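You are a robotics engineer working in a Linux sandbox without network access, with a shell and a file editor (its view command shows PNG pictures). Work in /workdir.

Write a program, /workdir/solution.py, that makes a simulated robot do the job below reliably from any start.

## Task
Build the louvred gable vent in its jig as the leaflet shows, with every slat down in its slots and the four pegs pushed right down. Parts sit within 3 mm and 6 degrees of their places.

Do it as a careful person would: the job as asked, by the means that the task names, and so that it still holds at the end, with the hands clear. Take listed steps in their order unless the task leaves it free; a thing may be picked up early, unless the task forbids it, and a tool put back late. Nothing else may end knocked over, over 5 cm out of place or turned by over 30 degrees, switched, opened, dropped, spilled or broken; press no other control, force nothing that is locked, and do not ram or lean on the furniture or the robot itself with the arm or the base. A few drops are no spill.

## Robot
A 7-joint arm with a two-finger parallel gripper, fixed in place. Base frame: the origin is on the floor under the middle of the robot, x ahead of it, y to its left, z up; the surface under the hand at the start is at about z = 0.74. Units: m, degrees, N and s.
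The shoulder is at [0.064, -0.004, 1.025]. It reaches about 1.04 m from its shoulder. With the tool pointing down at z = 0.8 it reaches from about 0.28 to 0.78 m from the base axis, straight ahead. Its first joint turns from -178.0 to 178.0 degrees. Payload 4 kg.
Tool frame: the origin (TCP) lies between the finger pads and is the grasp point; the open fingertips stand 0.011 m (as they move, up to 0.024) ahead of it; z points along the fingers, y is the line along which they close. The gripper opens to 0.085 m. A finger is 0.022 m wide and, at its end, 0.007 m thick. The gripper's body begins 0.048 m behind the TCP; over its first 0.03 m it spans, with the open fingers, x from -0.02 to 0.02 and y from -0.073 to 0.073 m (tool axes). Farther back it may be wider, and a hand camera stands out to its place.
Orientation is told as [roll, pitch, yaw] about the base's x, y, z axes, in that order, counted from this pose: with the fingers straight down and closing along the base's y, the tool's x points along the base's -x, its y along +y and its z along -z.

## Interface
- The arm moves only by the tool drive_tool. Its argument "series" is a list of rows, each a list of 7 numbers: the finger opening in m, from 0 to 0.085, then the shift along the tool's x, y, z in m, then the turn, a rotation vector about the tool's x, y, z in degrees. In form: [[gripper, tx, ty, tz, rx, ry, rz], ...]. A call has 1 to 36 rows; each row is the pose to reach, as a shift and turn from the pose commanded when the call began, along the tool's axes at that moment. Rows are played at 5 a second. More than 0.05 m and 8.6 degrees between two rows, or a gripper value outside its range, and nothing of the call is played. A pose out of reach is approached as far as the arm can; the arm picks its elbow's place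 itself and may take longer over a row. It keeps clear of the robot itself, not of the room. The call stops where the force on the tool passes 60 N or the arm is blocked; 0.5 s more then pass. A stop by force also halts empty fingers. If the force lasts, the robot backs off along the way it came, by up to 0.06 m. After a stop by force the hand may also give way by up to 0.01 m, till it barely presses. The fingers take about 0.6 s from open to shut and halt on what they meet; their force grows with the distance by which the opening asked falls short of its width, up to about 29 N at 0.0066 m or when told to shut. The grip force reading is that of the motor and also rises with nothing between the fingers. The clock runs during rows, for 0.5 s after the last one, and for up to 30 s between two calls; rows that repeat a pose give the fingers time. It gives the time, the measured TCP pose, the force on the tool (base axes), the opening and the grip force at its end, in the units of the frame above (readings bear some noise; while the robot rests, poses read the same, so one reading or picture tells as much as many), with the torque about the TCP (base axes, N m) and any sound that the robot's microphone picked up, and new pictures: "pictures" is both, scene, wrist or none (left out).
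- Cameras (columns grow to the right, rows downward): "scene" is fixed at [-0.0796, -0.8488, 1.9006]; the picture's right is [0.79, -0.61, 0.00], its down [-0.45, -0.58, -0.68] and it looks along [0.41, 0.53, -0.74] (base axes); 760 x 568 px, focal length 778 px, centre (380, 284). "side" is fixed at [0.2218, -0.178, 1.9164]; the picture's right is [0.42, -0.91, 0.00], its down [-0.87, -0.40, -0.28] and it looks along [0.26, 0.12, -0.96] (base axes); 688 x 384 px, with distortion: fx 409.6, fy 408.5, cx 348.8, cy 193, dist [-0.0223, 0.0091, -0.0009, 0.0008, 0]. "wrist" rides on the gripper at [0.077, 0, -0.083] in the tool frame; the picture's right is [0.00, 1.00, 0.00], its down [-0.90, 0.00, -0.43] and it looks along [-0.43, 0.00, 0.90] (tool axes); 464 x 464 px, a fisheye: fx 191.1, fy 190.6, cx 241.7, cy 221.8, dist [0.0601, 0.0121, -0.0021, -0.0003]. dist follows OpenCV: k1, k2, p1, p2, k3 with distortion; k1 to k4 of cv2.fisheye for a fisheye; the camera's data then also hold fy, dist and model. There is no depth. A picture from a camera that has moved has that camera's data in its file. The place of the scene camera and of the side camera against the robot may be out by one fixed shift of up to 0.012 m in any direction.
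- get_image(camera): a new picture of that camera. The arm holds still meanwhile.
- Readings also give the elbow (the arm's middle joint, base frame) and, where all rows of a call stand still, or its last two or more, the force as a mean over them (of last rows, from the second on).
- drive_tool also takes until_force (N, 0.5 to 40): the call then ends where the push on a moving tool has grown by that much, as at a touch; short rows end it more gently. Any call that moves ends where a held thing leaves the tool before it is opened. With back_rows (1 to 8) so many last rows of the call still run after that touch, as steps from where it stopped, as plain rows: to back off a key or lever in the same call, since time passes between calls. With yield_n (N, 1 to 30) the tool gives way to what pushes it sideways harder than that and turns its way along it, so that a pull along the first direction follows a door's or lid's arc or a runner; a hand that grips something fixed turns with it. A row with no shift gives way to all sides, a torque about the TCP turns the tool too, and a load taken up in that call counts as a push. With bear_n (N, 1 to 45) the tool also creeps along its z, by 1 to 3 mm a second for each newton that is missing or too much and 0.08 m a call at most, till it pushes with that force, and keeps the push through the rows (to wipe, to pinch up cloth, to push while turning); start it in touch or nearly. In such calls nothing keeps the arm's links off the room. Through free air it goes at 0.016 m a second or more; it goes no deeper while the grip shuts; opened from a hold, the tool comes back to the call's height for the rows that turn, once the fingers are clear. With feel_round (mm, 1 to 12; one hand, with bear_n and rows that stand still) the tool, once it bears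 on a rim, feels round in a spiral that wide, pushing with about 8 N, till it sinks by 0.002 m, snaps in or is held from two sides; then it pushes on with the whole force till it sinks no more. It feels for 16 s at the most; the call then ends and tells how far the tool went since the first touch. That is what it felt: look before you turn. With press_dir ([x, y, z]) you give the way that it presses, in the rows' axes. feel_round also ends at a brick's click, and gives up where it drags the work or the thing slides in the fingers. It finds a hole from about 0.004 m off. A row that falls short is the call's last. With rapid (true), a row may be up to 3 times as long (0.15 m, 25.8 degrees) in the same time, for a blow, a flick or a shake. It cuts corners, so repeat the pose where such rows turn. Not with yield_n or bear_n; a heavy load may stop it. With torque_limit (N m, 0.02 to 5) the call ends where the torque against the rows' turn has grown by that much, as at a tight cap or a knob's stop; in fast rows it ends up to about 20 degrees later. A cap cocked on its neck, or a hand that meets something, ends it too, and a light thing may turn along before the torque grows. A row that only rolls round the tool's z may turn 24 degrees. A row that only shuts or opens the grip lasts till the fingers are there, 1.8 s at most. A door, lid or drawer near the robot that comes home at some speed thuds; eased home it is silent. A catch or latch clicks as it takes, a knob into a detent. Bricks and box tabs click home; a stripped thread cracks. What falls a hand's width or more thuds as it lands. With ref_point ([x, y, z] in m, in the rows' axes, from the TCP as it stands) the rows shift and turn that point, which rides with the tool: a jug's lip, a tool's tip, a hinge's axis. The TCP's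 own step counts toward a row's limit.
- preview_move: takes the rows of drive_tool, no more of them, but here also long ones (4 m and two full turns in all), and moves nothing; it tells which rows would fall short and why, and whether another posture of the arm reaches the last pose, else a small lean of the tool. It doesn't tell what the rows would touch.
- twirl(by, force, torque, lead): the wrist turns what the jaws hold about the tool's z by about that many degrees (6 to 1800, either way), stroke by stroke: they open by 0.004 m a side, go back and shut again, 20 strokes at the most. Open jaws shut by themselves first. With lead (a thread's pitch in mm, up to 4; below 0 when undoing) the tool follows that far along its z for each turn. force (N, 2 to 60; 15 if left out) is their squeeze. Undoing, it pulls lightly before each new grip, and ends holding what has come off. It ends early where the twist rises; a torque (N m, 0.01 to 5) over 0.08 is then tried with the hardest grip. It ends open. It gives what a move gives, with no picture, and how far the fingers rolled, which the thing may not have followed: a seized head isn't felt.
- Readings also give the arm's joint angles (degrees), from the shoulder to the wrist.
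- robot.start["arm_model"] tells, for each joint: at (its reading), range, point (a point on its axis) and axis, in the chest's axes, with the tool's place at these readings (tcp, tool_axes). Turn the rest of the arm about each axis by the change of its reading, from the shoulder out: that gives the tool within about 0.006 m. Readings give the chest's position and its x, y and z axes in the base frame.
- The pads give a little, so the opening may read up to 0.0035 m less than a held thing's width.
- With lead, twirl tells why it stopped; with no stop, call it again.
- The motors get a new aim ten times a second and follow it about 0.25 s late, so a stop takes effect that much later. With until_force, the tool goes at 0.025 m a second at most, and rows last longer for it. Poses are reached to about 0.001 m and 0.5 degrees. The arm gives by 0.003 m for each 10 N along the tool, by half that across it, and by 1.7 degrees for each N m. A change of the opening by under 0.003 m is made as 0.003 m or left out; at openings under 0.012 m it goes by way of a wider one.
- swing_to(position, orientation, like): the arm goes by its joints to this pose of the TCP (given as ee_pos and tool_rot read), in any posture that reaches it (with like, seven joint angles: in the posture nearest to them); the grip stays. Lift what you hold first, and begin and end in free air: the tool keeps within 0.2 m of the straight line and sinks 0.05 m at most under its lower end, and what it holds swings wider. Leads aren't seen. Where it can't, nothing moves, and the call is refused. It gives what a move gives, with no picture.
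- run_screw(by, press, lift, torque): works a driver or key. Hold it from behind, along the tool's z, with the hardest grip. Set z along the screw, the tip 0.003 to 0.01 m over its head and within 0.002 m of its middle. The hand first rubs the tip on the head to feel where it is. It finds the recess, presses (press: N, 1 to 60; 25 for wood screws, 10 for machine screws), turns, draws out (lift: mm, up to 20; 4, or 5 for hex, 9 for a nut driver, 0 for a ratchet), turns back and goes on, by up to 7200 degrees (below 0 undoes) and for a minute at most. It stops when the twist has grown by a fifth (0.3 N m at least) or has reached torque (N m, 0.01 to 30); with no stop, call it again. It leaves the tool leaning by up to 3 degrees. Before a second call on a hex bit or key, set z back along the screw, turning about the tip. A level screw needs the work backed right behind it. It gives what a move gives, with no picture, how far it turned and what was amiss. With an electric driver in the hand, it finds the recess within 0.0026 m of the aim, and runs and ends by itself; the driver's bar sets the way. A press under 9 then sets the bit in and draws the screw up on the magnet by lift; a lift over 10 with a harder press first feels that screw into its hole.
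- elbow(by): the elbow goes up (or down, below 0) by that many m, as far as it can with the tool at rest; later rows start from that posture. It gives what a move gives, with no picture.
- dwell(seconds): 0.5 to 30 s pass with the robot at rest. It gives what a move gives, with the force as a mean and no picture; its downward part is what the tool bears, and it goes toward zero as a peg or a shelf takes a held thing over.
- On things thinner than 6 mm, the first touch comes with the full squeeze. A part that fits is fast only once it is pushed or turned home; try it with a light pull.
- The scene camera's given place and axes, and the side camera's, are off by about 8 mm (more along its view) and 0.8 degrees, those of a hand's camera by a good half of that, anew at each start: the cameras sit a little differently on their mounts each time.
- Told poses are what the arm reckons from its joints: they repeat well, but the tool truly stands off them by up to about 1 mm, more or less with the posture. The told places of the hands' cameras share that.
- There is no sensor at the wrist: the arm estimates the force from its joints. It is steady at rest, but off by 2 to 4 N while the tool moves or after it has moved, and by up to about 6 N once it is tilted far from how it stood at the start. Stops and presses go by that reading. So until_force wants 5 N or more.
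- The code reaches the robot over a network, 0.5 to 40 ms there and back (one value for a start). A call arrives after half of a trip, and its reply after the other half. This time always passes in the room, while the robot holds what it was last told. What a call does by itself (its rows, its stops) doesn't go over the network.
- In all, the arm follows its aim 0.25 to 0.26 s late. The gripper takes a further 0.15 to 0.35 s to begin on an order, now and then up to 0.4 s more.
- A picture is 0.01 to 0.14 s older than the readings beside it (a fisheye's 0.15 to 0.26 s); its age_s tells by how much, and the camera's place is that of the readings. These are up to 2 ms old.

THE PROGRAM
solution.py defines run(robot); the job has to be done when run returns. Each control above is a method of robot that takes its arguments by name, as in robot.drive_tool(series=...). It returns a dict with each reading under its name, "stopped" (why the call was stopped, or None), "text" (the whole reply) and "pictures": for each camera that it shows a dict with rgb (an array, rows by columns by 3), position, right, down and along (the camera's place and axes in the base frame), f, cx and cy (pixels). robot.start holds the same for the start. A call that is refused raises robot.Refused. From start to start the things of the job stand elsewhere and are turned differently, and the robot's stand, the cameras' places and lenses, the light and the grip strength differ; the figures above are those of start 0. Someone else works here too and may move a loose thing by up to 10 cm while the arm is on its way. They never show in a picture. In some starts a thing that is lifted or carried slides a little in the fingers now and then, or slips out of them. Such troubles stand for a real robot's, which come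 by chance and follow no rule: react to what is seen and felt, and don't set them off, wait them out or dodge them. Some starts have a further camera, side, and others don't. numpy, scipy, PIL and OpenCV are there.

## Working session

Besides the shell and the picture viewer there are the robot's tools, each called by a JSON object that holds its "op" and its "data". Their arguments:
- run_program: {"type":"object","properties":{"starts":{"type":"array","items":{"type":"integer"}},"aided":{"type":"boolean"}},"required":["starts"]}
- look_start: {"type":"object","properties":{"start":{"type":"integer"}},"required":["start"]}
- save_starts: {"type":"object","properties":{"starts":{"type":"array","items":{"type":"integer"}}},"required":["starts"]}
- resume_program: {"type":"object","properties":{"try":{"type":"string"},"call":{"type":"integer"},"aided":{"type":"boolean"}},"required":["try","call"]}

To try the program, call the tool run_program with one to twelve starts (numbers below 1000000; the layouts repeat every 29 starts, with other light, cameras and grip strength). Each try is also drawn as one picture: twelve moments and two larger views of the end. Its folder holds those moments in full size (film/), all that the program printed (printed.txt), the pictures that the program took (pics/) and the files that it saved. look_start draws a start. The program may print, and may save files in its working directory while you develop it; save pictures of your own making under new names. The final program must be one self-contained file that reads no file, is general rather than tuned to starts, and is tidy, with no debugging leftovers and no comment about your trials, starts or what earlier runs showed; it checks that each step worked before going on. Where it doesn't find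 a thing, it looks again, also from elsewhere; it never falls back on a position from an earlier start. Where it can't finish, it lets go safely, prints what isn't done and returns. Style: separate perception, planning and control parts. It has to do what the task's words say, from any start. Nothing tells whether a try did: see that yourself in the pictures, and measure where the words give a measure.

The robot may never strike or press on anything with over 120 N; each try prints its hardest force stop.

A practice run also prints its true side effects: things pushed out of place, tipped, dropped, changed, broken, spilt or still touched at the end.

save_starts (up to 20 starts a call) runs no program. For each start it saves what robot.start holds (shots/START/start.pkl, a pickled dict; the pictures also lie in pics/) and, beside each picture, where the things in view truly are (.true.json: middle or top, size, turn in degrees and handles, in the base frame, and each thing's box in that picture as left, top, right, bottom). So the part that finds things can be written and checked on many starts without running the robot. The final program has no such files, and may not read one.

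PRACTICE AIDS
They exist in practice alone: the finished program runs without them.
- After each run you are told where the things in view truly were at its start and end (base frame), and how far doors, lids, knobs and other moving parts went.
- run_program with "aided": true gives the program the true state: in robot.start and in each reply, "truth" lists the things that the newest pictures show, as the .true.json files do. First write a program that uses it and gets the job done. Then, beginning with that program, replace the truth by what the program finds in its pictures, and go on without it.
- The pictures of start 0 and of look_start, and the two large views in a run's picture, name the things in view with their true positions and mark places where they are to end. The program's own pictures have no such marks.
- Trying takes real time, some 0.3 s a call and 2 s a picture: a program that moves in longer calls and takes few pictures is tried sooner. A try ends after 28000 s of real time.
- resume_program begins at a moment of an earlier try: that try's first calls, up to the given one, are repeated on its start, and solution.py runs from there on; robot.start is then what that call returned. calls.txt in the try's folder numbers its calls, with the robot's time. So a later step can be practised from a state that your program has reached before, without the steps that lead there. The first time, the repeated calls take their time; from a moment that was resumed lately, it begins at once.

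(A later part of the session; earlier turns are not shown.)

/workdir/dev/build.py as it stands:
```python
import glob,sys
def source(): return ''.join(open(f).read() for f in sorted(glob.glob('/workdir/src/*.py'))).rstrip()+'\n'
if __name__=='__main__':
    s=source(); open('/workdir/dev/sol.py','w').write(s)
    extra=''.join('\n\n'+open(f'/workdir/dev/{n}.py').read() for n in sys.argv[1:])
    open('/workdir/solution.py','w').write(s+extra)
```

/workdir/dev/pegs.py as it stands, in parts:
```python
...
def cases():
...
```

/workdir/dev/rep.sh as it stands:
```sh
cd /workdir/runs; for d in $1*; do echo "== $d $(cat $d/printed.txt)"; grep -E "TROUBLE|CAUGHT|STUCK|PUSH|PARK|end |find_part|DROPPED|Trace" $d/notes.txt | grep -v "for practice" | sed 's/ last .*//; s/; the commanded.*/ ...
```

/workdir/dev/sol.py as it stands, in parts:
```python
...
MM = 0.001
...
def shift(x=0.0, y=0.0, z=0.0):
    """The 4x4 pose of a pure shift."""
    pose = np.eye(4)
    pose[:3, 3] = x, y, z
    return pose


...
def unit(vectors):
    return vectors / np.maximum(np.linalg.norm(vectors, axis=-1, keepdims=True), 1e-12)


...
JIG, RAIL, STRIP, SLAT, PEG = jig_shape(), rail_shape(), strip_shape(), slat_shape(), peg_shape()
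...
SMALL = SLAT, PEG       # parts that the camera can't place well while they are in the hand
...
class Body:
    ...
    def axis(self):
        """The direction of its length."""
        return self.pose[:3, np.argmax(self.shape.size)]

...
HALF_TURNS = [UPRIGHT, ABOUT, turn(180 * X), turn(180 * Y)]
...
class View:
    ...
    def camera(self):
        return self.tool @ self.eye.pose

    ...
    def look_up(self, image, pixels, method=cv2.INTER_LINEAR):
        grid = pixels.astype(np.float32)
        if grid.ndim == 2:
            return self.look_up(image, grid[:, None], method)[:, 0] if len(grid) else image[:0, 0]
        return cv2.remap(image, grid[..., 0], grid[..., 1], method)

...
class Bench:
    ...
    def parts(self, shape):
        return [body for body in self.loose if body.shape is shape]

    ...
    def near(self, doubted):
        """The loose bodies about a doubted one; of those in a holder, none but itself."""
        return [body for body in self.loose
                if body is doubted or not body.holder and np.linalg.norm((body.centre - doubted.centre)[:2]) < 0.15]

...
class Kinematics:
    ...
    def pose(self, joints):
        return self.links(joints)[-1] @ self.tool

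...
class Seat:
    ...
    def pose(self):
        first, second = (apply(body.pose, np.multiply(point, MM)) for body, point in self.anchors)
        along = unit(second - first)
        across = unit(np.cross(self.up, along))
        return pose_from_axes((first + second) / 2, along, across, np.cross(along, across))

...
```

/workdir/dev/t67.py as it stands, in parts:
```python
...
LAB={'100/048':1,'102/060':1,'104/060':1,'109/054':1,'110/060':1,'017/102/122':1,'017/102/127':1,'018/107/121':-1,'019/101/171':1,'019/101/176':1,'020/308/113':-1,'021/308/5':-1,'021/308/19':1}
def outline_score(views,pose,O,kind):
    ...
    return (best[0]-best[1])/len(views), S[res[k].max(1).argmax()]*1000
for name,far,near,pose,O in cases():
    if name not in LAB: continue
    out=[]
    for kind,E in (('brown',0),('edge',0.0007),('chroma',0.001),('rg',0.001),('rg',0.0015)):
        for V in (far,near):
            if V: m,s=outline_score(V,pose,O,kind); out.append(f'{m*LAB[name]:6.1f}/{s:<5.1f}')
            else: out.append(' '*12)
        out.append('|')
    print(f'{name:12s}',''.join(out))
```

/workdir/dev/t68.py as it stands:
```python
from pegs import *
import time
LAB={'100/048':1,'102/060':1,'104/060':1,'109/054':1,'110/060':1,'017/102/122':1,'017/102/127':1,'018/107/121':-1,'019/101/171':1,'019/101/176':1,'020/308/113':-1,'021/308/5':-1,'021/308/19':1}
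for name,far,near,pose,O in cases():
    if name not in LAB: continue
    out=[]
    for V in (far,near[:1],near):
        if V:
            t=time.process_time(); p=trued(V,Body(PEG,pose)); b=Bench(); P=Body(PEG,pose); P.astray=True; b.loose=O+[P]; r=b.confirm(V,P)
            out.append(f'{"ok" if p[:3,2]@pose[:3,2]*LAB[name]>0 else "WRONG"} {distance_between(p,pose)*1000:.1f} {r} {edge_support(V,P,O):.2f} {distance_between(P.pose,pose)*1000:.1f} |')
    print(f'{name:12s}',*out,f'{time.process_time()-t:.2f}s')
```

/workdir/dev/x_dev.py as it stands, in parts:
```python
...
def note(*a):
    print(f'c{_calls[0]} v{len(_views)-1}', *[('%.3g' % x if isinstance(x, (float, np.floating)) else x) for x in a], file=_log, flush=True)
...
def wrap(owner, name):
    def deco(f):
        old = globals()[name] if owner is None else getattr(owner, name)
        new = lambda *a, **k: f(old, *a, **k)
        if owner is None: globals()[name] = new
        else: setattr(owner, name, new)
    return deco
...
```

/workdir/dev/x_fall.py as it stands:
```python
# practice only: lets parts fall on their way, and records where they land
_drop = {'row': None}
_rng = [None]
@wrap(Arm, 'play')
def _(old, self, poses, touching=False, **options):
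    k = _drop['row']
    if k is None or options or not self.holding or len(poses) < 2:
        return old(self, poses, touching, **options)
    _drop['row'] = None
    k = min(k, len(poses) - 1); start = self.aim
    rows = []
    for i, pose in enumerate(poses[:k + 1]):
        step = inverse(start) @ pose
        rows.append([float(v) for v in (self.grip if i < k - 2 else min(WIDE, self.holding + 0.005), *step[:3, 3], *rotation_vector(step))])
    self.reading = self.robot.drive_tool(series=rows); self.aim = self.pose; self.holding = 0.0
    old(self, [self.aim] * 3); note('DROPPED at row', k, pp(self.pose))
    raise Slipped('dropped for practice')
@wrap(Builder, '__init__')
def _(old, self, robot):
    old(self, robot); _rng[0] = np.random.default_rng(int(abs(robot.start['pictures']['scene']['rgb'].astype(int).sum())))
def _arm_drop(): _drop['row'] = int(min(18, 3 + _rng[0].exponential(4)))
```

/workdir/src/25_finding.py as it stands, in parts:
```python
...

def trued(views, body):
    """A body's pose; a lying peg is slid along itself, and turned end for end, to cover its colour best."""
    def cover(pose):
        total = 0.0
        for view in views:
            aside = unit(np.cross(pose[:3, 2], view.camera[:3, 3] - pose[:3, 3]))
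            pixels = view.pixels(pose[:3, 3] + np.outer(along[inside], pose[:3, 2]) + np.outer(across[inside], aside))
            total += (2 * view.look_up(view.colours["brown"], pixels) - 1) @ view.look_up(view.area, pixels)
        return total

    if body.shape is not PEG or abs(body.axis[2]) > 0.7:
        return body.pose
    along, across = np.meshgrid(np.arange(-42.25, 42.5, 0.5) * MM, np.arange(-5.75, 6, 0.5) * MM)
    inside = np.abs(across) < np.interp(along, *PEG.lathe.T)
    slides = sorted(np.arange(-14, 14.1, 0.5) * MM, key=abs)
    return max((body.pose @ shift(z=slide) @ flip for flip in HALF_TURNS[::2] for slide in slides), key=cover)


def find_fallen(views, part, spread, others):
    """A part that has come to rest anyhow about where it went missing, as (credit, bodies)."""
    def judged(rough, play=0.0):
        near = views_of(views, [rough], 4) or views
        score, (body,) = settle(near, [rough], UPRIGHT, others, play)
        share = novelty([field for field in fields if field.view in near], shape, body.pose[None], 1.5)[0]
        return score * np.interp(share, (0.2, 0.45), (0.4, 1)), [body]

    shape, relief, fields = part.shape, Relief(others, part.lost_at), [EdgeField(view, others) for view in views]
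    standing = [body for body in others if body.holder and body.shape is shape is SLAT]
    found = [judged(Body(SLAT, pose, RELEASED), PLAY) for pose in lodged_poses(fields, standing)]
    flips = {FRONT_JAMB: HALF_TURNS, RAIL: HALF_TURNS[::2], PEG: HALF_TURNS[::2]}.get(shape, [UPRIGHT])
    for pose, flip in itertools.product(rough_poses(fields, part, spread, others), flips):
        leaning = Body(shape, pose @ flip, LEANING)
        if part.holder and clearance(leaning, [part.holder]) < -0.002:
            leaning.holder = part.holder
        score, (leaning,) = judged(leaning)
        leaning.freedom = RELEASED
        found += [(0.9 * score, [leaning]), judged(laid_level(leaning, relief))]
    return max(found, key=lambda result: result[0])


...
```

```bash
cd /workdir/dev; python3 - <<'E'
s=open('t67.py').read()
a=s.index('for name,far')
s=s[:a]+'''for name,far,near,pose,O in cases():
    if name not in LAB: continue
    out=[]
    for kind,E in (('brown',0),('chroma',0.001),('rg',0.001)):
        for k in range(6):
            V=far[k:k+1] if k<4 else near[k-4:k-3]
            if V: m,s=outline_score(V,pose,O,kind); out.append(f'{m*LAB[name]:6.1f}')
            else: out.append(' '*6)
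        out.append('|')
    print(f'{name:12s}',''.join(out))
'''
open('t69.py','w').write(s)
E
OMP_NUM_THREADS=1 python3 t69.py
```

```text
100/048        -1.2  32.7  22.1  28.1            |  -0.2   1.8   1.9   3.3            |  -0.3   1.2   2.1   2.6            |
102/060         5.5  28.2 -19.0  20.2            |  -3.2   2.5   3.3   2.6            |  -4.2   2.1   3.1   2.0            |
104/060        32.1  16.5  17.9  22.6            |   0.4   2.8   3.8   5.9            |   0.7   1.5   1.7   5.2            |
109/054        23.3  14.6  15.5  25.0            |   3.6   2.0   1.8   3.2            |   4.0   1.7   1.9   2.9            |
110/060        13.1  -3.8   7.6   3.1            |   2.5   0.7  -1.0   2.8            |   2.4  -0.5  -0.4   2.8            |
017/102/122    22.9  12.3  14.2  21.2  26.8  12.7|   2.5   2.0   1.7   2.4   3.7   3.2|   1.9   1.9   1.9   2.9   4.1   2.6|
017/102/127                            11.4  27.6|                           2.3   5.5|                           2.6   5.4|
018/107/121    32.8  13.8   2.6  -1.5  20.1  12.6|   4.2   2.7   0.5   1.5   4.3   3.8|   4.5   2.5   0.5   1.5   4.2   3.8|
019/101/171    22.0 -12.7  28.0  -1.6  11.8  15.5|   2.0   1.9   2.7   2.2   2.5   3.5|   2.7   0.8   0.8   2.8   2.4   4.2|
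019/101/176                             0.4  32.8|                           1.7   3.4|                           0.6   3.5|
020/308/113    13.8   0.3  -4.2  10.2            |   2.1   0.3  -1.1   1.8            |   4.0   0.0  -1.4   1.7            |
020/308/113     6.5  -0.0  -0.7   6.1            |   2.0   0.2   0.1   0.8            |   1.6   0.9  -0.6   0.2            |
021/308/5       0.3  -0.2  -1.0   1.7  10.0   7.8|   1.4  -0.2  -0.7   0.7   2.6   2.9|   1.0  -0.7  -0.7   0.0   2.1   1.8|
021/308/19      5.4   4.0   3.5   7.6   3.8   8.1|   2.3   2.8   1.8   0.7   2.7   2.5|   2.6   2.5   2.2   0.6   2.5   1.9|
```

```bash
cd /workdir/dev; python3 - <<'E'
s=open('/workdir/src/25_finding.py').read()
a=s.index('def trued('); b=s.index('def find_fallen(')
new='''def trued(views, body):
    """A body's pose; a lying peg is slid along itself, or turned end for end, till its ends look right."""
    def contrast(pose, view):
        aside = unit(np.cross(pose[:3, 2], view.camera[:3, 3] - pose[:3, 3]))
        pixels = view.pixels(pose[:3, 3] + probes @ [pose[:3, 2], aside])
        inside, outside = (view.look_up(view.logs, side) @ [1, 0, -1] for side in pixels)
        steps = (inside - outside) * view.look_up(view.area, pixels[0])
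        return np.sum(steps / (np.abs(steps) + 0.2), axis=1).max()

    if body.shape is not PEG or abs(body.axis[2]) > 0.7:
        return body.pose
    outline = np.array([(height, side * np.interp(height, *PEG.lathe.T / MM), 0, side)
                        for height in np.r_[-41.5:-30, 31:42] for side in (-1, 1)]
                       + [(42.5 * end, (1.5 + end / 2) * k, end, 0) for end in (-1, 1) for k in range(-2, 3)])
    probes = MM * np.array([[outline[:, :2] + side * outline[:, 2:] + (0, play) for play in (-1, -0.5, 0, 0.5, 1)]
                            for side in (-1, 1)])
    poses = [body.pose @ shift(z=slide * MM) @ flip
             for flip in HALF_TURNS[::2] for slide in sorted(np.arange(-14, 14.1, 0.5), key=abs)]
    return max(poses, key=lambda pose: sum(contrast(pose, view) for view in views))


'''
open('/workdir/src/25_finding.py','w').write(s[:a]+new+s[b:])
E
python3 build.py x_dev; OMP_NUM_THREADS=1 python3 t68.py
```

```text
100/048      ok 0.5 True 0.69 0.0 | 0.15s
102/060      ok 0.5 True 0.86 0.0 | 0.15s
104/060      ok 1.0 True 0.77 0.2 | 0.14s
109/054      ok 0.5 True 0.80 0.1 | 0.15s
110/060      ok 1.0 True 0.70 0.1 | 0.15s
017/102/122  ok 0.5 True 0.78 0.6 | ok 0.0 True 0.92 0.0 | ok 0.0 True 0.93 0.1 | 0.08s
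017/102/127  ok 0.0 True 0.90 0.0 | ok 0.5 True 0.90 0.2 | 0.08s
018/107/121  ok 0.5 True 0.73 0.8 | ok 0.5 True 0.87 0.5 | ok 0.0 True 0.82 0.5 | 0.08s
019/101/171  ok 0.5 True 0.66 0.3 | ok 0.5 True 0.65 0.0 | ok 0.0 True 0.72 0.3 | 0.08s
019/101/176  ok 0.0 True 0.73 0.1 | ok 0.0 True 0.66 0.3 | 0.08s
020/308/113  ok 0.5 True 0.74 0.9 | 0.15s
020/308/113  ok 0.5 True 0.86 1.1 | 0.15s
021/308/5    ok 8.5 True 0.82 7.7 | ok 8.0 True 0.72 8.5 | ok 8.5 True 0.75 8.1 | 0.08s
021/308/19   ok 0.0 True 0.62 0.7 | ok 0.0 True 0.50 0.1 | ok 0.0 True 0.76 0.5 | 0.08s
```

```bash
cd /workdir/dev; cat > x_drop.py <<'E'
# practice only: a few drops in each try; goes on after a lost slat or peg
_todo = {}
@wrap(Builder, 'take')
def _(old, self, part, g, seat):
    if not _todo:
        r = _rng[0]
        _todo.update({k: 1 for k in (r.choice(['front jamb', 'rail 1', 'rail 2', 'cover strip 1', 'cover strip 2']), f'slat {r.integers(1, 4)}', f'slat {r.integers(4, 7)}', f'peg {r.integers(1, 3)}', f'peg {r.integers(3, 5)}')})
    old(self, part, g, seat)
    if _todo.get(seat.label): _todo[seat.label] = 0; _arm_drop(); note('  will drop', seat.label)
@wrap(Builder, 'install')
def _(old, self, seat):
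    try: old(self, seat)
    except Trouble as t:
        if seat.shape not in SMALL or self.arm.holding: raise
        note('GAVE UP', seat.label, t); print('gave up', seat.label); self.doubt = None; self.bench.missing = []
        for p in self.bench.parts(seat.shape):
            if p.astray: self.bench.loose.remove(p); self.bench.fixtures.append(p)
E
sed -i 's/int(min(18, 3 + _rng\[0\].exponential(4)))/int(_rng[0].integers(5, 20))/' x_fall.py; tail -1 x_fall.py; sed -i 's/DROPPED|Trace/DROPPED|will drop|Trace/' rep.sh; python3 build.py x_dev x_fall x_drop; (OMP_NUM_THREADS=1 nohup nice python3 mc.py 100 300 > mc.out 2>&1 &)
```

```text
def _arm_drop(): _drop['row'] = int(_rng[0].integers(5, 20))
```

{"op": "run_program", "data": {"starts": [100,101,102,103,104,105,107,108], "aided": true}}

```text
start 100: the program ran to its end; ended at 1633 s after 644 calls; force stops 0; side effects: none; picture: runs/022_start100/film.png
truly, at the start (base frame, m): front jamb middle [0.378, -0.052, 0.765], turned -99.0 degrees; louvre slat middle [0.677, 0.424, 0.776], turned -118.0 degrees; louvre slat middle [0.66, 0.392, 0.776], turned -118.0 degrees; louvre slat middle [0.644, 0.36, 0.776], turned -118.0 degrees; louvre slat middle [0.627, 0.328, 0.776], turned -118.0 degrees; louvre slat middle [0.61, 0.296, 0.776], turned -118.0 degrees; louvre slat middle [0.593, 0.265, 0.776], turned -118.0 degrees; notched rail middle [0.547, -0.25, 0.765], turned -15.0 degrees; notched rail middle [0.502, -0.327, 0.765], turned 6.0 degrees; cover strip middle [0.459, -0.398, 0.747], turned -1.0 degrees; cover strip middle [0.482, -0.501, 0.747], turned 1.0 degrees; tall peg middle [0.426, 0.319, 0.79], turned -116.0 degrees; tall peg middle [0.41, 0.287, 0.79],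 turned -116.0 degrees; tall peg middle [0.395, 0.254, 0.79], turned -116.0 degrees; tall peg middle [0.379, 0.222, 0.79], turned -116.0 degrees; narrow peg block middle [0.402, 0.27, 0.756], turned -116.0 degrees
truly, at the end (base frame, m): front jamb middle [0.458, -0.03, 0.777], turned -90.0 degrees; louvre slat middle [0.535, -0.083, 0.777], turned -90.0 degrees; louvre slat middle [0.536, -0.045, 0.777], turned 90.0 degrees; louvre slat middle [0.535, 0.069, 0.777], turned 90.0 degrees; louvre slat middle [0.534, 0.031, 0.777], turned 90.0 degrees; louvre slat middle [0.535, -0.121, 0.777], turned -90.0 degrees; louvre slat middle [0.536, -0.007, 0.777], turned 90.0 degrees; notched rail middle [0.536, 0.11, 0.777], turned 0.0 degrees; notched rail middle [0.536, -0.17, 0.777], turned 0.0 degrees; cover strip middle [0.613, -0.029, 0.81], turned 90.0 degrees; cover strip middle [0.459, -0.03, 0.81], turned 90.0 degrees; tall peg middle [0.47, 0.179, 0.76], turned 54.0 degrees; tall peg middle [0.459, -0.17, 0.795], turned 75.0 degrees; tall peg middle [0.613, 0.11, 0.795], turned -45.0 degrees; tall peg middle [0.612, -0.17, 0.795], turned 83.0 degrees; back jamb middle [0.612, -0.03, 0.777], turned -90.0 degrees
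gave up peg 4

start 101: the program ran to its end; ended at 1328 s after 554 calls; force stops 0; side effects: none; picture: runs/022_start101/film.png
truly, at the start (base frame, m): front jamb middle [0.448, 0.2, 0.765], turned -44.0 degrees; louvre slat middle [0.174, 0.764, 0.776], turned -66.0 degrees; louvre slat middle [0.189, 0.731, 0.776], turned -66.0 degrees; louvre slat middle [0.204, 0.699, 0.776], turned -66.0 degrees; louvre slat middle [0.218, 0.666, 0.776], turned -66.0 degrees; louvre slat middle [0.233, 0.633, 0.776], turned -66.0 degrees; louvre slat middle [0.248, 0.6, 0.776], turned -66.0 degrees; notched rail middle [0.557, 0.269, 0.765], turned 17.0 degrees; notched rail middle [0.685, 0.214, 0.765], turned 54.0 degrees; cover strip middle [0.847, 0.2, 0.747], turned -134.0 degrees; cover strip middle [0.695, 0.125, 0.747], turned 45.0 degrees; tall peg middle [0.122, 0.566, 0.79], turned -64.0 degrees; tall peg middle [0.137, 0.534, 0.79], turned -64.0 degrees; tall peg middle [0.153, 0.501, 0.79], turned -64.0 degrees; tall peg middle [0.169, 0.469, 0.79], turned -64.0 degrees; back jamb middle [0.489, 0.518, 0.777], turned -45.0 degrees
truly, at the end (base frame, m): front jamb middle [0.38, 0.409, 0.777], turned -45.0 degrees; louvre slat middle [0.5, 0.4, 0.777], turned -45.0 degrees; louvre slat middle [0.473, 0.427, 0.777], turned -45.0 degrees; louvre slat middle [0.445, 0.453, 0.777], turned -45.0 degrees; louvre slat middle [0.419, 0.481, 0.777], turned -45.0 degrees; louvre slat middle [0.365, 0.534, 0.777], turned 135.0 degrees; louvre slat middle [0.392, 0.507, 0.777], turned 135.0 degrees; notched rail middle [0.336, 0.563, 0.777], turned 45.0 degrees; notched rail middle [0.534, 0.365, 0.777], turned 45.0 degrees; cover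 strip middle [0.381, 0.41, 0.81], turned -45.0 degrees; cover strip middle [0.49, 0.518, 0.81], turned 135.0 degrees; tall peg middle [0.589, 0.419, 0.795], turned -58.0 degrees; tall peg middle [0.391, 0.617, 0.795], turned 8.0 degrees; tall peg middle [0.48, 0.31, 0.794], turned -61.0 degrees; tall peg middle [0.282, 0.509, 0.795], turned -120.0 degrees; narrow peg block middle [0.145, 0.518, 0.756], turned -64.0 degrees

start 102: the program ran to its end; ended at 3571 s after 1695 calls; force stops 0; side effects: vent peg block tipped; vent peg on the floor; vent peg on the floor; vent peg on the floor; picture: runs/022_start102/film.png
truly, at the start (base frame, m): front jamb middle [0.321, -0.27, 0.765], turned -83.0 degrees; louvre slat middle [0.508, 0.233, 0.776], turned -66.0 degrees; louvre slat middle [0.523, 0.201, 0.776], turned -66.0 degrees; louvre slat middle [0.538, 0.168, 0.776], turned -66.0 degrees; louvre slat middle [0.552, 0.135, 0.776], turned -66.0 degrees; louvre slat middle [0.567, 0.102, 0.776], turned -66.0 degrees; louvre slat middle [0.582, 0.069, 0.776], turned -66.0 degrees; notched rail middle [0.524, -0.406, 0.765], turned 169.0 degrees; notched rail middle [0.604, -0.486, 0.765], turned -9.0 degrees; cover strip middle [0.508, -0.711, 0.747], turned -9.0 degrees; cover strip middle [0.448, -0.567, 0.747], turned -2.0 degrees; tall peg middle [0.335, 0.095, 0.79], turned -78.0 degrees; tall peg middle [0.343, 0.06, 0.79], turned -78.0 degrees; tall peg middle [0.35, 0.024, 0.79], turned -78.0 degrees; tall peg middle [0.358, -0.011, 0.79], turned -78.0 degrees; slat block middle [0.545, 0.151, 0.753], turned -66.0 degrees
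truly, at the end (base frame, m): front jamb middle [0.458, -0.18, 0.777], turned -90.0 degrees; louvre slat middle [0.535, -0.233, 0.777], turned -90.0 degrees; louvre slat middle [0.655, 0.044, 0.744], turned -136.0 degrees; louvre slat middle [0.536, -0.195, 0.777], turned -90.0 degrees; louvre slat middle [0.536, -0.157, 0.777], turned -90.0 degrees; louvre slat middle [0.536, -0.119, 0.777], turned -90.0 degrees; louvre slat middle [0.535, -0.081, 0.777], turned -90.0 degrees; notched rail middle [0.535, -0.32, 0.777], turned -180.0 degrees; notched rail middle [0.535, -0.041, 0.777], turned 0.0 degrees; cover strip middle [0.458, -0.181, 0.81], turned 90.0 degrees; cover strip middle [0.612, -0.18, 0.81], turned 90.0 degrees; tall peg middle [0.327, 0.143, 0.006], turned -84.0 degrees; tall peg middle [0.343, 0.12, 0.006], turned -95.0 degrees; tall peg middle [0.248, -0.026, 0.038], turned -167.0 degrees; tall peg middle [0.225, -0.009, 0.052], turned -80.0 degrees; slat block middle [0.544, 0.157, 0.753], turned -65.0 degrees
gave up slat 6
gave up peg 1
gave up peg 2
gave up peg 3
gave up peg 4

start 103: the program ran to its end; ended at 1478 s after 610 calls; force stops 0; side effects: none; picture: runs/022_start103/film.png
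truly, at the start (base frame, m): front jamb middle [0.326, -0.026, 0.765], turned 94.0 degrees; louvre slat middle [0.618, 0.452, 0.776], turned -94.0 degrees; louvre slat middle [0.616, 0.416, 0.776], turned -94.0 degrees; louvre slat middle [0.614, 0.38, 0.776], turned -94.0 degrees; louvre slat middle [0.611, 0.344, 0.776], turned -94.0 degrees; louvre slat middle [0.609, 0.308, 0.776], turned -94.0 degrees; louvre slat middle [0.607, 0.272, 0.776], turned -94.0 degrees; notched rail middle [0.506, -0.222, 0.765], turned 8.0 degrees; notched rail middle [0.476, -0.29, 0.765], turned 1.0 degrees; cover strip middle [0.532, -0.352, 0.747], turned 0.0 degrees; cover strip middle [0.469, -0.458, 0.747], turned 178.0 degrees; tall peg middle [0.417, 0.378, 0.79], turned -89.0 degrees; tall peg middle [0.418, 0.342, 0.79], turned -89.0 degrees; tall peg middle [0.418, 0.306, 0.79], turned -89.0 degrees; tall peg middle [0.419, 0.27, 0.79], turned -89.0 degrees; back jamb middle [0.612, 0.02, 0.777], turned -90.0 degrees
truly, at the end (base frame, m): front jamb middle [0.459, 0.02, 0.777], turned -90.0 degrees; louvre slat middle [0.535, -0.033, 0.777], turned -90.0 degrees; louvre slat middle [0.536, 0.005, 0.777], turned -90.0 degrees; louvre slat middle [0.536, 0.043, 0.777], turned -90.0 degrees; louvre slat middle [0.536, 0.081, 0.777], turned -90.0 degrees; louvre slat middle [0.536, -0.071, 0.777], turned -90.0 degrees; louvre slat middle [0.537, 0.119, 0.777], turned -90.0 degrees; notched rail middle [0.536, 0.16, 0.777], turned 0.0 degrees; notched rail middle [0.536, -0.12, 0.777], turned 0.0 degrees; cover strip middle [0.613, 0.02, 0.81], turned 90.0 degrees; cover strip middle [0.459, 0.02, 0.81], turned -90.0 degrees; tall peg middle [0.612, -0.12, 0.794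], turned -93.0 degrees; tall peg middle [0.459, 0.16, 0.795], turned -180.0 degrees; tall peg middle [0.613, 0.16, 0.795], turned -92.0 degrees; tall peg middle [0.459, -0.12, 0.795], turned -92.0 degrees; narrow peg block middle [0.419, 0.324, 0.756], turned -89.0 degrees

start 104: the program ran to its end; ended at 4006 s after 1433 calls; force stops 0; side effects: none; picture: runs/022_start104/film.png
truly, at the start (base frame, m): front jamb middle [0.427, 0.273, 0.765], turned -38.0 degrees; louvre slat middle [0.251, 0.696, 0.776], turned -46.0 degrees; louvre slat middle [0.276, 0.67, 0.776], turned -46.0 degrees; louvre slat middle [0.301, 0.644, 0.776], turned -46.0 degrees; louvre slat middle [0.326, 0.618, 0.776], turned -46.0 degrees; louvre slat middle [0.351, 0.592, 0.776], turned -46.0 degrees; louvre slat middle [0.376, 0.567, 0.776], turned -46.0 degrees; notched rail middle [0.679, 0.241, 0.765], turned 50.0 degrees; notched rail middle [0.712, 0.184, 0.765], turned 42.0 degrees; cover strip middle [0.734, 0.13, 0.747], turned 45.0 degrees; cover strip middle [0.853, 0.055, 0.747], turned 42.0 degrees; tall peg middle [0.15, 0.533, 0.79], turned -37.0 degrees; tall peg middle [0.179, 0.511, 0.79], turned -37.0 degrees; tall peg middle [0.208, 0.49, 0.79], turned -37.0 degrees; tall peg middle [0.236, 0.468, 0.79], turned -37.0 degrees; narrow peg block middle [0.193, 0.501, 0.756], turned -37.0 degrees
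truly, at the end (base frame, m): front jamb middle [0.451, 0.339, 0.777], turned -45.0 degrees; louvre slat middle [0.37, 0.56, 0.77], turned 124.0 degrees; louvre slat middle [0.544, 0.356, 0.777], turned -45.0 degrees; louvre slat middle [0.436, 0.463, 0.777], turned -45.0 degrees; louvre slat middle [0.463, 0.437, 0.777], turned -45.0 degrees; louvre slat middle [0.49, 0.41, 0.777], turned -45.0 degrees; louvre slat middle [0.516, 0.383, 0.777], turned -45.0 degrees; notched rail middle [0.407, 0.492, 0.777], turned 45.0 degrees; notched rail middle [0.605, 0.294, 0.777], turned 45.0 degrees; cover strip middle [0.56, 0.448, 0.81], turned 135.0 degrees; cover strip middle [0.452, 0.339, 0.81], turned 135.0 degrees; tall peg middle [0.55, 0.24, 0.794], turned 80.0 degrees; tall peg middle [0.461, 0.547, 0.795], turned -77.0 degrees; tall peg middle [0.551, 0.507, 0.746], turned -134.0 degrees; tall peg middle [0.659, 0.349, 0.795], turned 168.0 degrees
gave up slat 6
gave up peg 4

start 105: the program ran to its end; ended at 1303 s after 551 calls; force stops 0; side effects: none; picture: runs/022_start105/film.png
truly, at the start (base frame, m): front jamb middle [0.385, 0.209, 0.765], turned -52.0 degrees; louvre slat middle [0.212, 0.697, 0.776], turned -46.0 degrees; louvre slat middle [0.237, 0.671, 0.776], turned -46.0 degrees; louvre slat middle [0.262, 0.645, 0.776], turned -46.0 degrees; louvre slat middle [0.287, 0.619, 0.776], turned -46.0 degrees; louvre slat middle [0.311, 0.593, 0.776], turned -46.0 degrees; louvre slat middle [0.336, 0.567, 0.776], turned -46.0 degrees; notched rail middle [0.617, 0.116, 0.765], turned 33.0 degrees; notched rail middle [0.696, 0.079, 0.765], turned 43.0 degrees; cover strip middle [0.77, 0.06, 0.747], turned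 39.0 degrees; cover strip middle [0.829, -0.063, 0.747], turned -140.0 degrees; tall peg middle [0.127, 0.457, 0.79], turned -24.0 degrees; tall peg middle [0.16, 0.442, 0.79], turned -24.0 degrees; tall peg middle [0.193, 0.427, 0.79], turned -24.0 degrees; tall peg middle [0.226, 0.413, 0.79], turned -24.0 degrees; narrow peg block middle [0.177, 0.435, 0.756], turned -24.0 degrees
truly, at the end (base frame, m): front jamb middle [0.451, 0.268, 0.777], turned -45.0 degrees; louvre slat middle [0.57, 0.259, 0.777], turned -45.0 degrees; louvre slat middle [0.544, 0.286, 0.777], turned -45.0 degrees; louvre slat middle [0.517, 0.313, 0.777], turned -45.0 degrees; louvre slat middle [0.49, 0.339, 0.777], turned -45.0 degrees; louvre slat middle [0.463, 0.366, 0.777], turned -45.0 degrees; louvre slat middle [0.436, 0.393, 0.777], turned -45.0 degrees; notched rail middle [0.605, 0.224, 0.777], turned 45.0 degrees; notched rail middle [0.407, 0.422, 0.777], turned 45.0 degrees; cover strip middle [0.56, 0.377, 0.81], turned 135.0 degrees; cover strip middle [0.451, 0.269, 0.81], turned -45.0 degrees; tall peg middle [0.659, 0.278, 0.794], turned -44.0 degrees; tall peg middle [0.352, 0.367, 0.795], turned -21.0 degrees; tall peg middle [0.461, 0.476, 0.795], turned -55.0 degrees; tall peg middle [0.55, 0.169, 0.795], turned -45.0 degrees; back jamb middle [0.56, 0.377, 0.777], turned -45.0 degrees

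start 107: the program ran to its end; ended at 1631 s after 440 calls; force stops 0; side effects: vent jamb on the floor; vent jamb is still touched; picture: runs/022_start107/film.png
truly, at the start (base frame, m): front jamb middle [0.356, 0.174, 0.765], turned 133.0 degrees; louvre slat middle [0.149, 0.61, 0.776], turned -11.0 degrees; louvre slat middle [0.184, 0.603, 0.776], turned -11.0 degrees; louvre slat middle [0.219, 0.596, 0.776], turned -11.0 degrees; louvre slat middle [0.255, 0.59, 0.776], turned -11.0 degrees; louvre slat middle [0.29, 0.583, 0.776], turned -11.0 degrees; louvre slat middle [0.325, 0.576, 0.776], turned -11.0 degrees; notched rail middle [0.685, 0.216, 0.765], turned 41.0 degrees; notched rail middle [0.744, 0.129, 0.765], turned 41.0 degrees; cover strip middle [0.719, 0.031, 0.747], turned 45.0 degrees; cover strip middle [0.885, 0.035, 0.747], turned 45.0 degrees; tall peg middle [0.142, 0.413, 0.79], turned -47.0 degrees; tall peg middle [0.166, 0.387, 0.79], turned -47.0 degrees; tall peg middle [0.191, 0.36, 0.79], turned -47.0 degrees; tall peg middle [0.216, 0.334, 0.79], turned -47.0 degrees; narrow peg block middle [0.179, 0.373, 0.756], turned -47.0 degrees
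truly, at the end (base frame, m): front jamb middle [0.263, -0.065, 0.083], turned 4.0 degrees; louvre slat middle [0.149, 0.61, 0.776], turned -11.0 degrees; louvre slat middle [0.184, 0.603, 0.776], turned -11.0 degrees; louvre slat middle [0.219, 0.596, 0.776], turned -11.0 degrees; louvre slat middle [0.255, 0.59, 0.776], turned -11.0 degrees; louvre slat middle [0.29, 0.583, 0.776], turned -11.0 degrees; louvre slat middle [0.325, 0.576, 0.776], turned -11.0 degrees; notched rail middle [0.685, 0.216, 0.765], turned 41.0 degrees; notched rail middle [0.744, 0.129, 0.765], turned 41.0 degrees; cover strip middle [0.719, 0.031, 0.747], turned 45.0 degrees; cover strip middle [0.885, 0.035, 0.747], turned 45.0 degrees; tall peg middle [0.142, 0.413, 0.79], turned -47.0 degrees; tall peg middle [0.166, 0.387, 0.79], turned -47.0 degrees; tall peg middle [0.191, 0.36, 0.79], turned -47.0 degrees; tall peg middle [0.216, 0.334, 0.79], turned -47.0 degrees
Not done: front jamb and all steps after it, because no part can be brought there.

start 108: the program ran to its end; ended at 1595 s after 666 calls; force stops 0; side effects: none; picture: runs/022_start108/film.png
truly, at the start (base frame, m): front jamb middle [0.327, 0.239, 0.765], turned -32.0 degrees; louvre slat middle [0.164, 0.617, 0.776], turned -19.0 degrees; louvre slat middle [0.198, 0.605, 0.776], turned -19.0 degrees; louvre slat middle [0.232, 0.593, 0.776], turned -19.0 degrees; louvre slat middle [0.266, 0.581, 0.776], turned -19.0 degrees; louvre slat middle [0.3, 0.57, 0.776], turned -19.0 degrees; louvre slat middle [0.334, 0.558, 0.776], turned -19.0 degrees; notched rail middle [0.602, 0.093, 0.765], turned 40.0 degrees; notched rail middle [0.679, 0.064, 0.765], turned 44.0 degrees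; cover strip middle [0.759, 0.052, 0.747], turned 44.0 degrees; cover strip middle [0.826, -0.027, 0.747], turned 33.0 degrees; tall peg middle [0.134, 0.48, 0.79], turned -45.0 degrees; tall peg middle [0.16, 0.454, 0.79], turned -45.0 degrees; tall peg middle [0.185, 0.429, 0.79], turned -45.0 degrees; tall peg middle [0.21, 0.403, 0.79], turned -45.0 degrees; narrow peg block middle [0.172, 0.441, 0.756], turned -45.0 degrees
truly, at the end (base frame, m): front jamb middle [0.451, 0.268, 0.777], turned -45.0 degrees; louvre slat middle [0.436, 0.393, 0.777], turned -45.0 degrees; louvre slat middle [0.463, 0.366, 0.777], turned -45.0 degrees; louvre slat middle [0.57, 0.259, 0.777], turned 135.0 degrees; louvre slat middle [0.543, 0.285, 0.777], turned -45.0 degrees; louvre slat middle [0.49, 0.339, 0.777], turned -45.0 degrees; louvre slat middle [0.517, 0.312, 0.777], turned -45.0 degrees; notched rail middle [0.605, 0.224, 0.777], turned 45.0 degrees; notched rail middle [0.406, 0.421, 0.777], turned 45.0 degrees; cover strip middle [0.56, 0.377, 0.81], turned 135.0 degrees; cover strip middle [0.451, 0.268, 0.81], turned 135.0 degrees; tall peg middle [0.659, 0.278, 0.794], turned -44.0 degrees; tall peg middle [0.461, 0.475, 0.794], turned -19.0 degrees; tall peg middle [0.55, 0.169, 0.795], turned -42.0 degrees; tall peg middle [0.352, 0.367, 0.795], turned 75.0 degrees; back jamb middle [0.56, 0.377, 0.777], turned -45.0 degrees
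```

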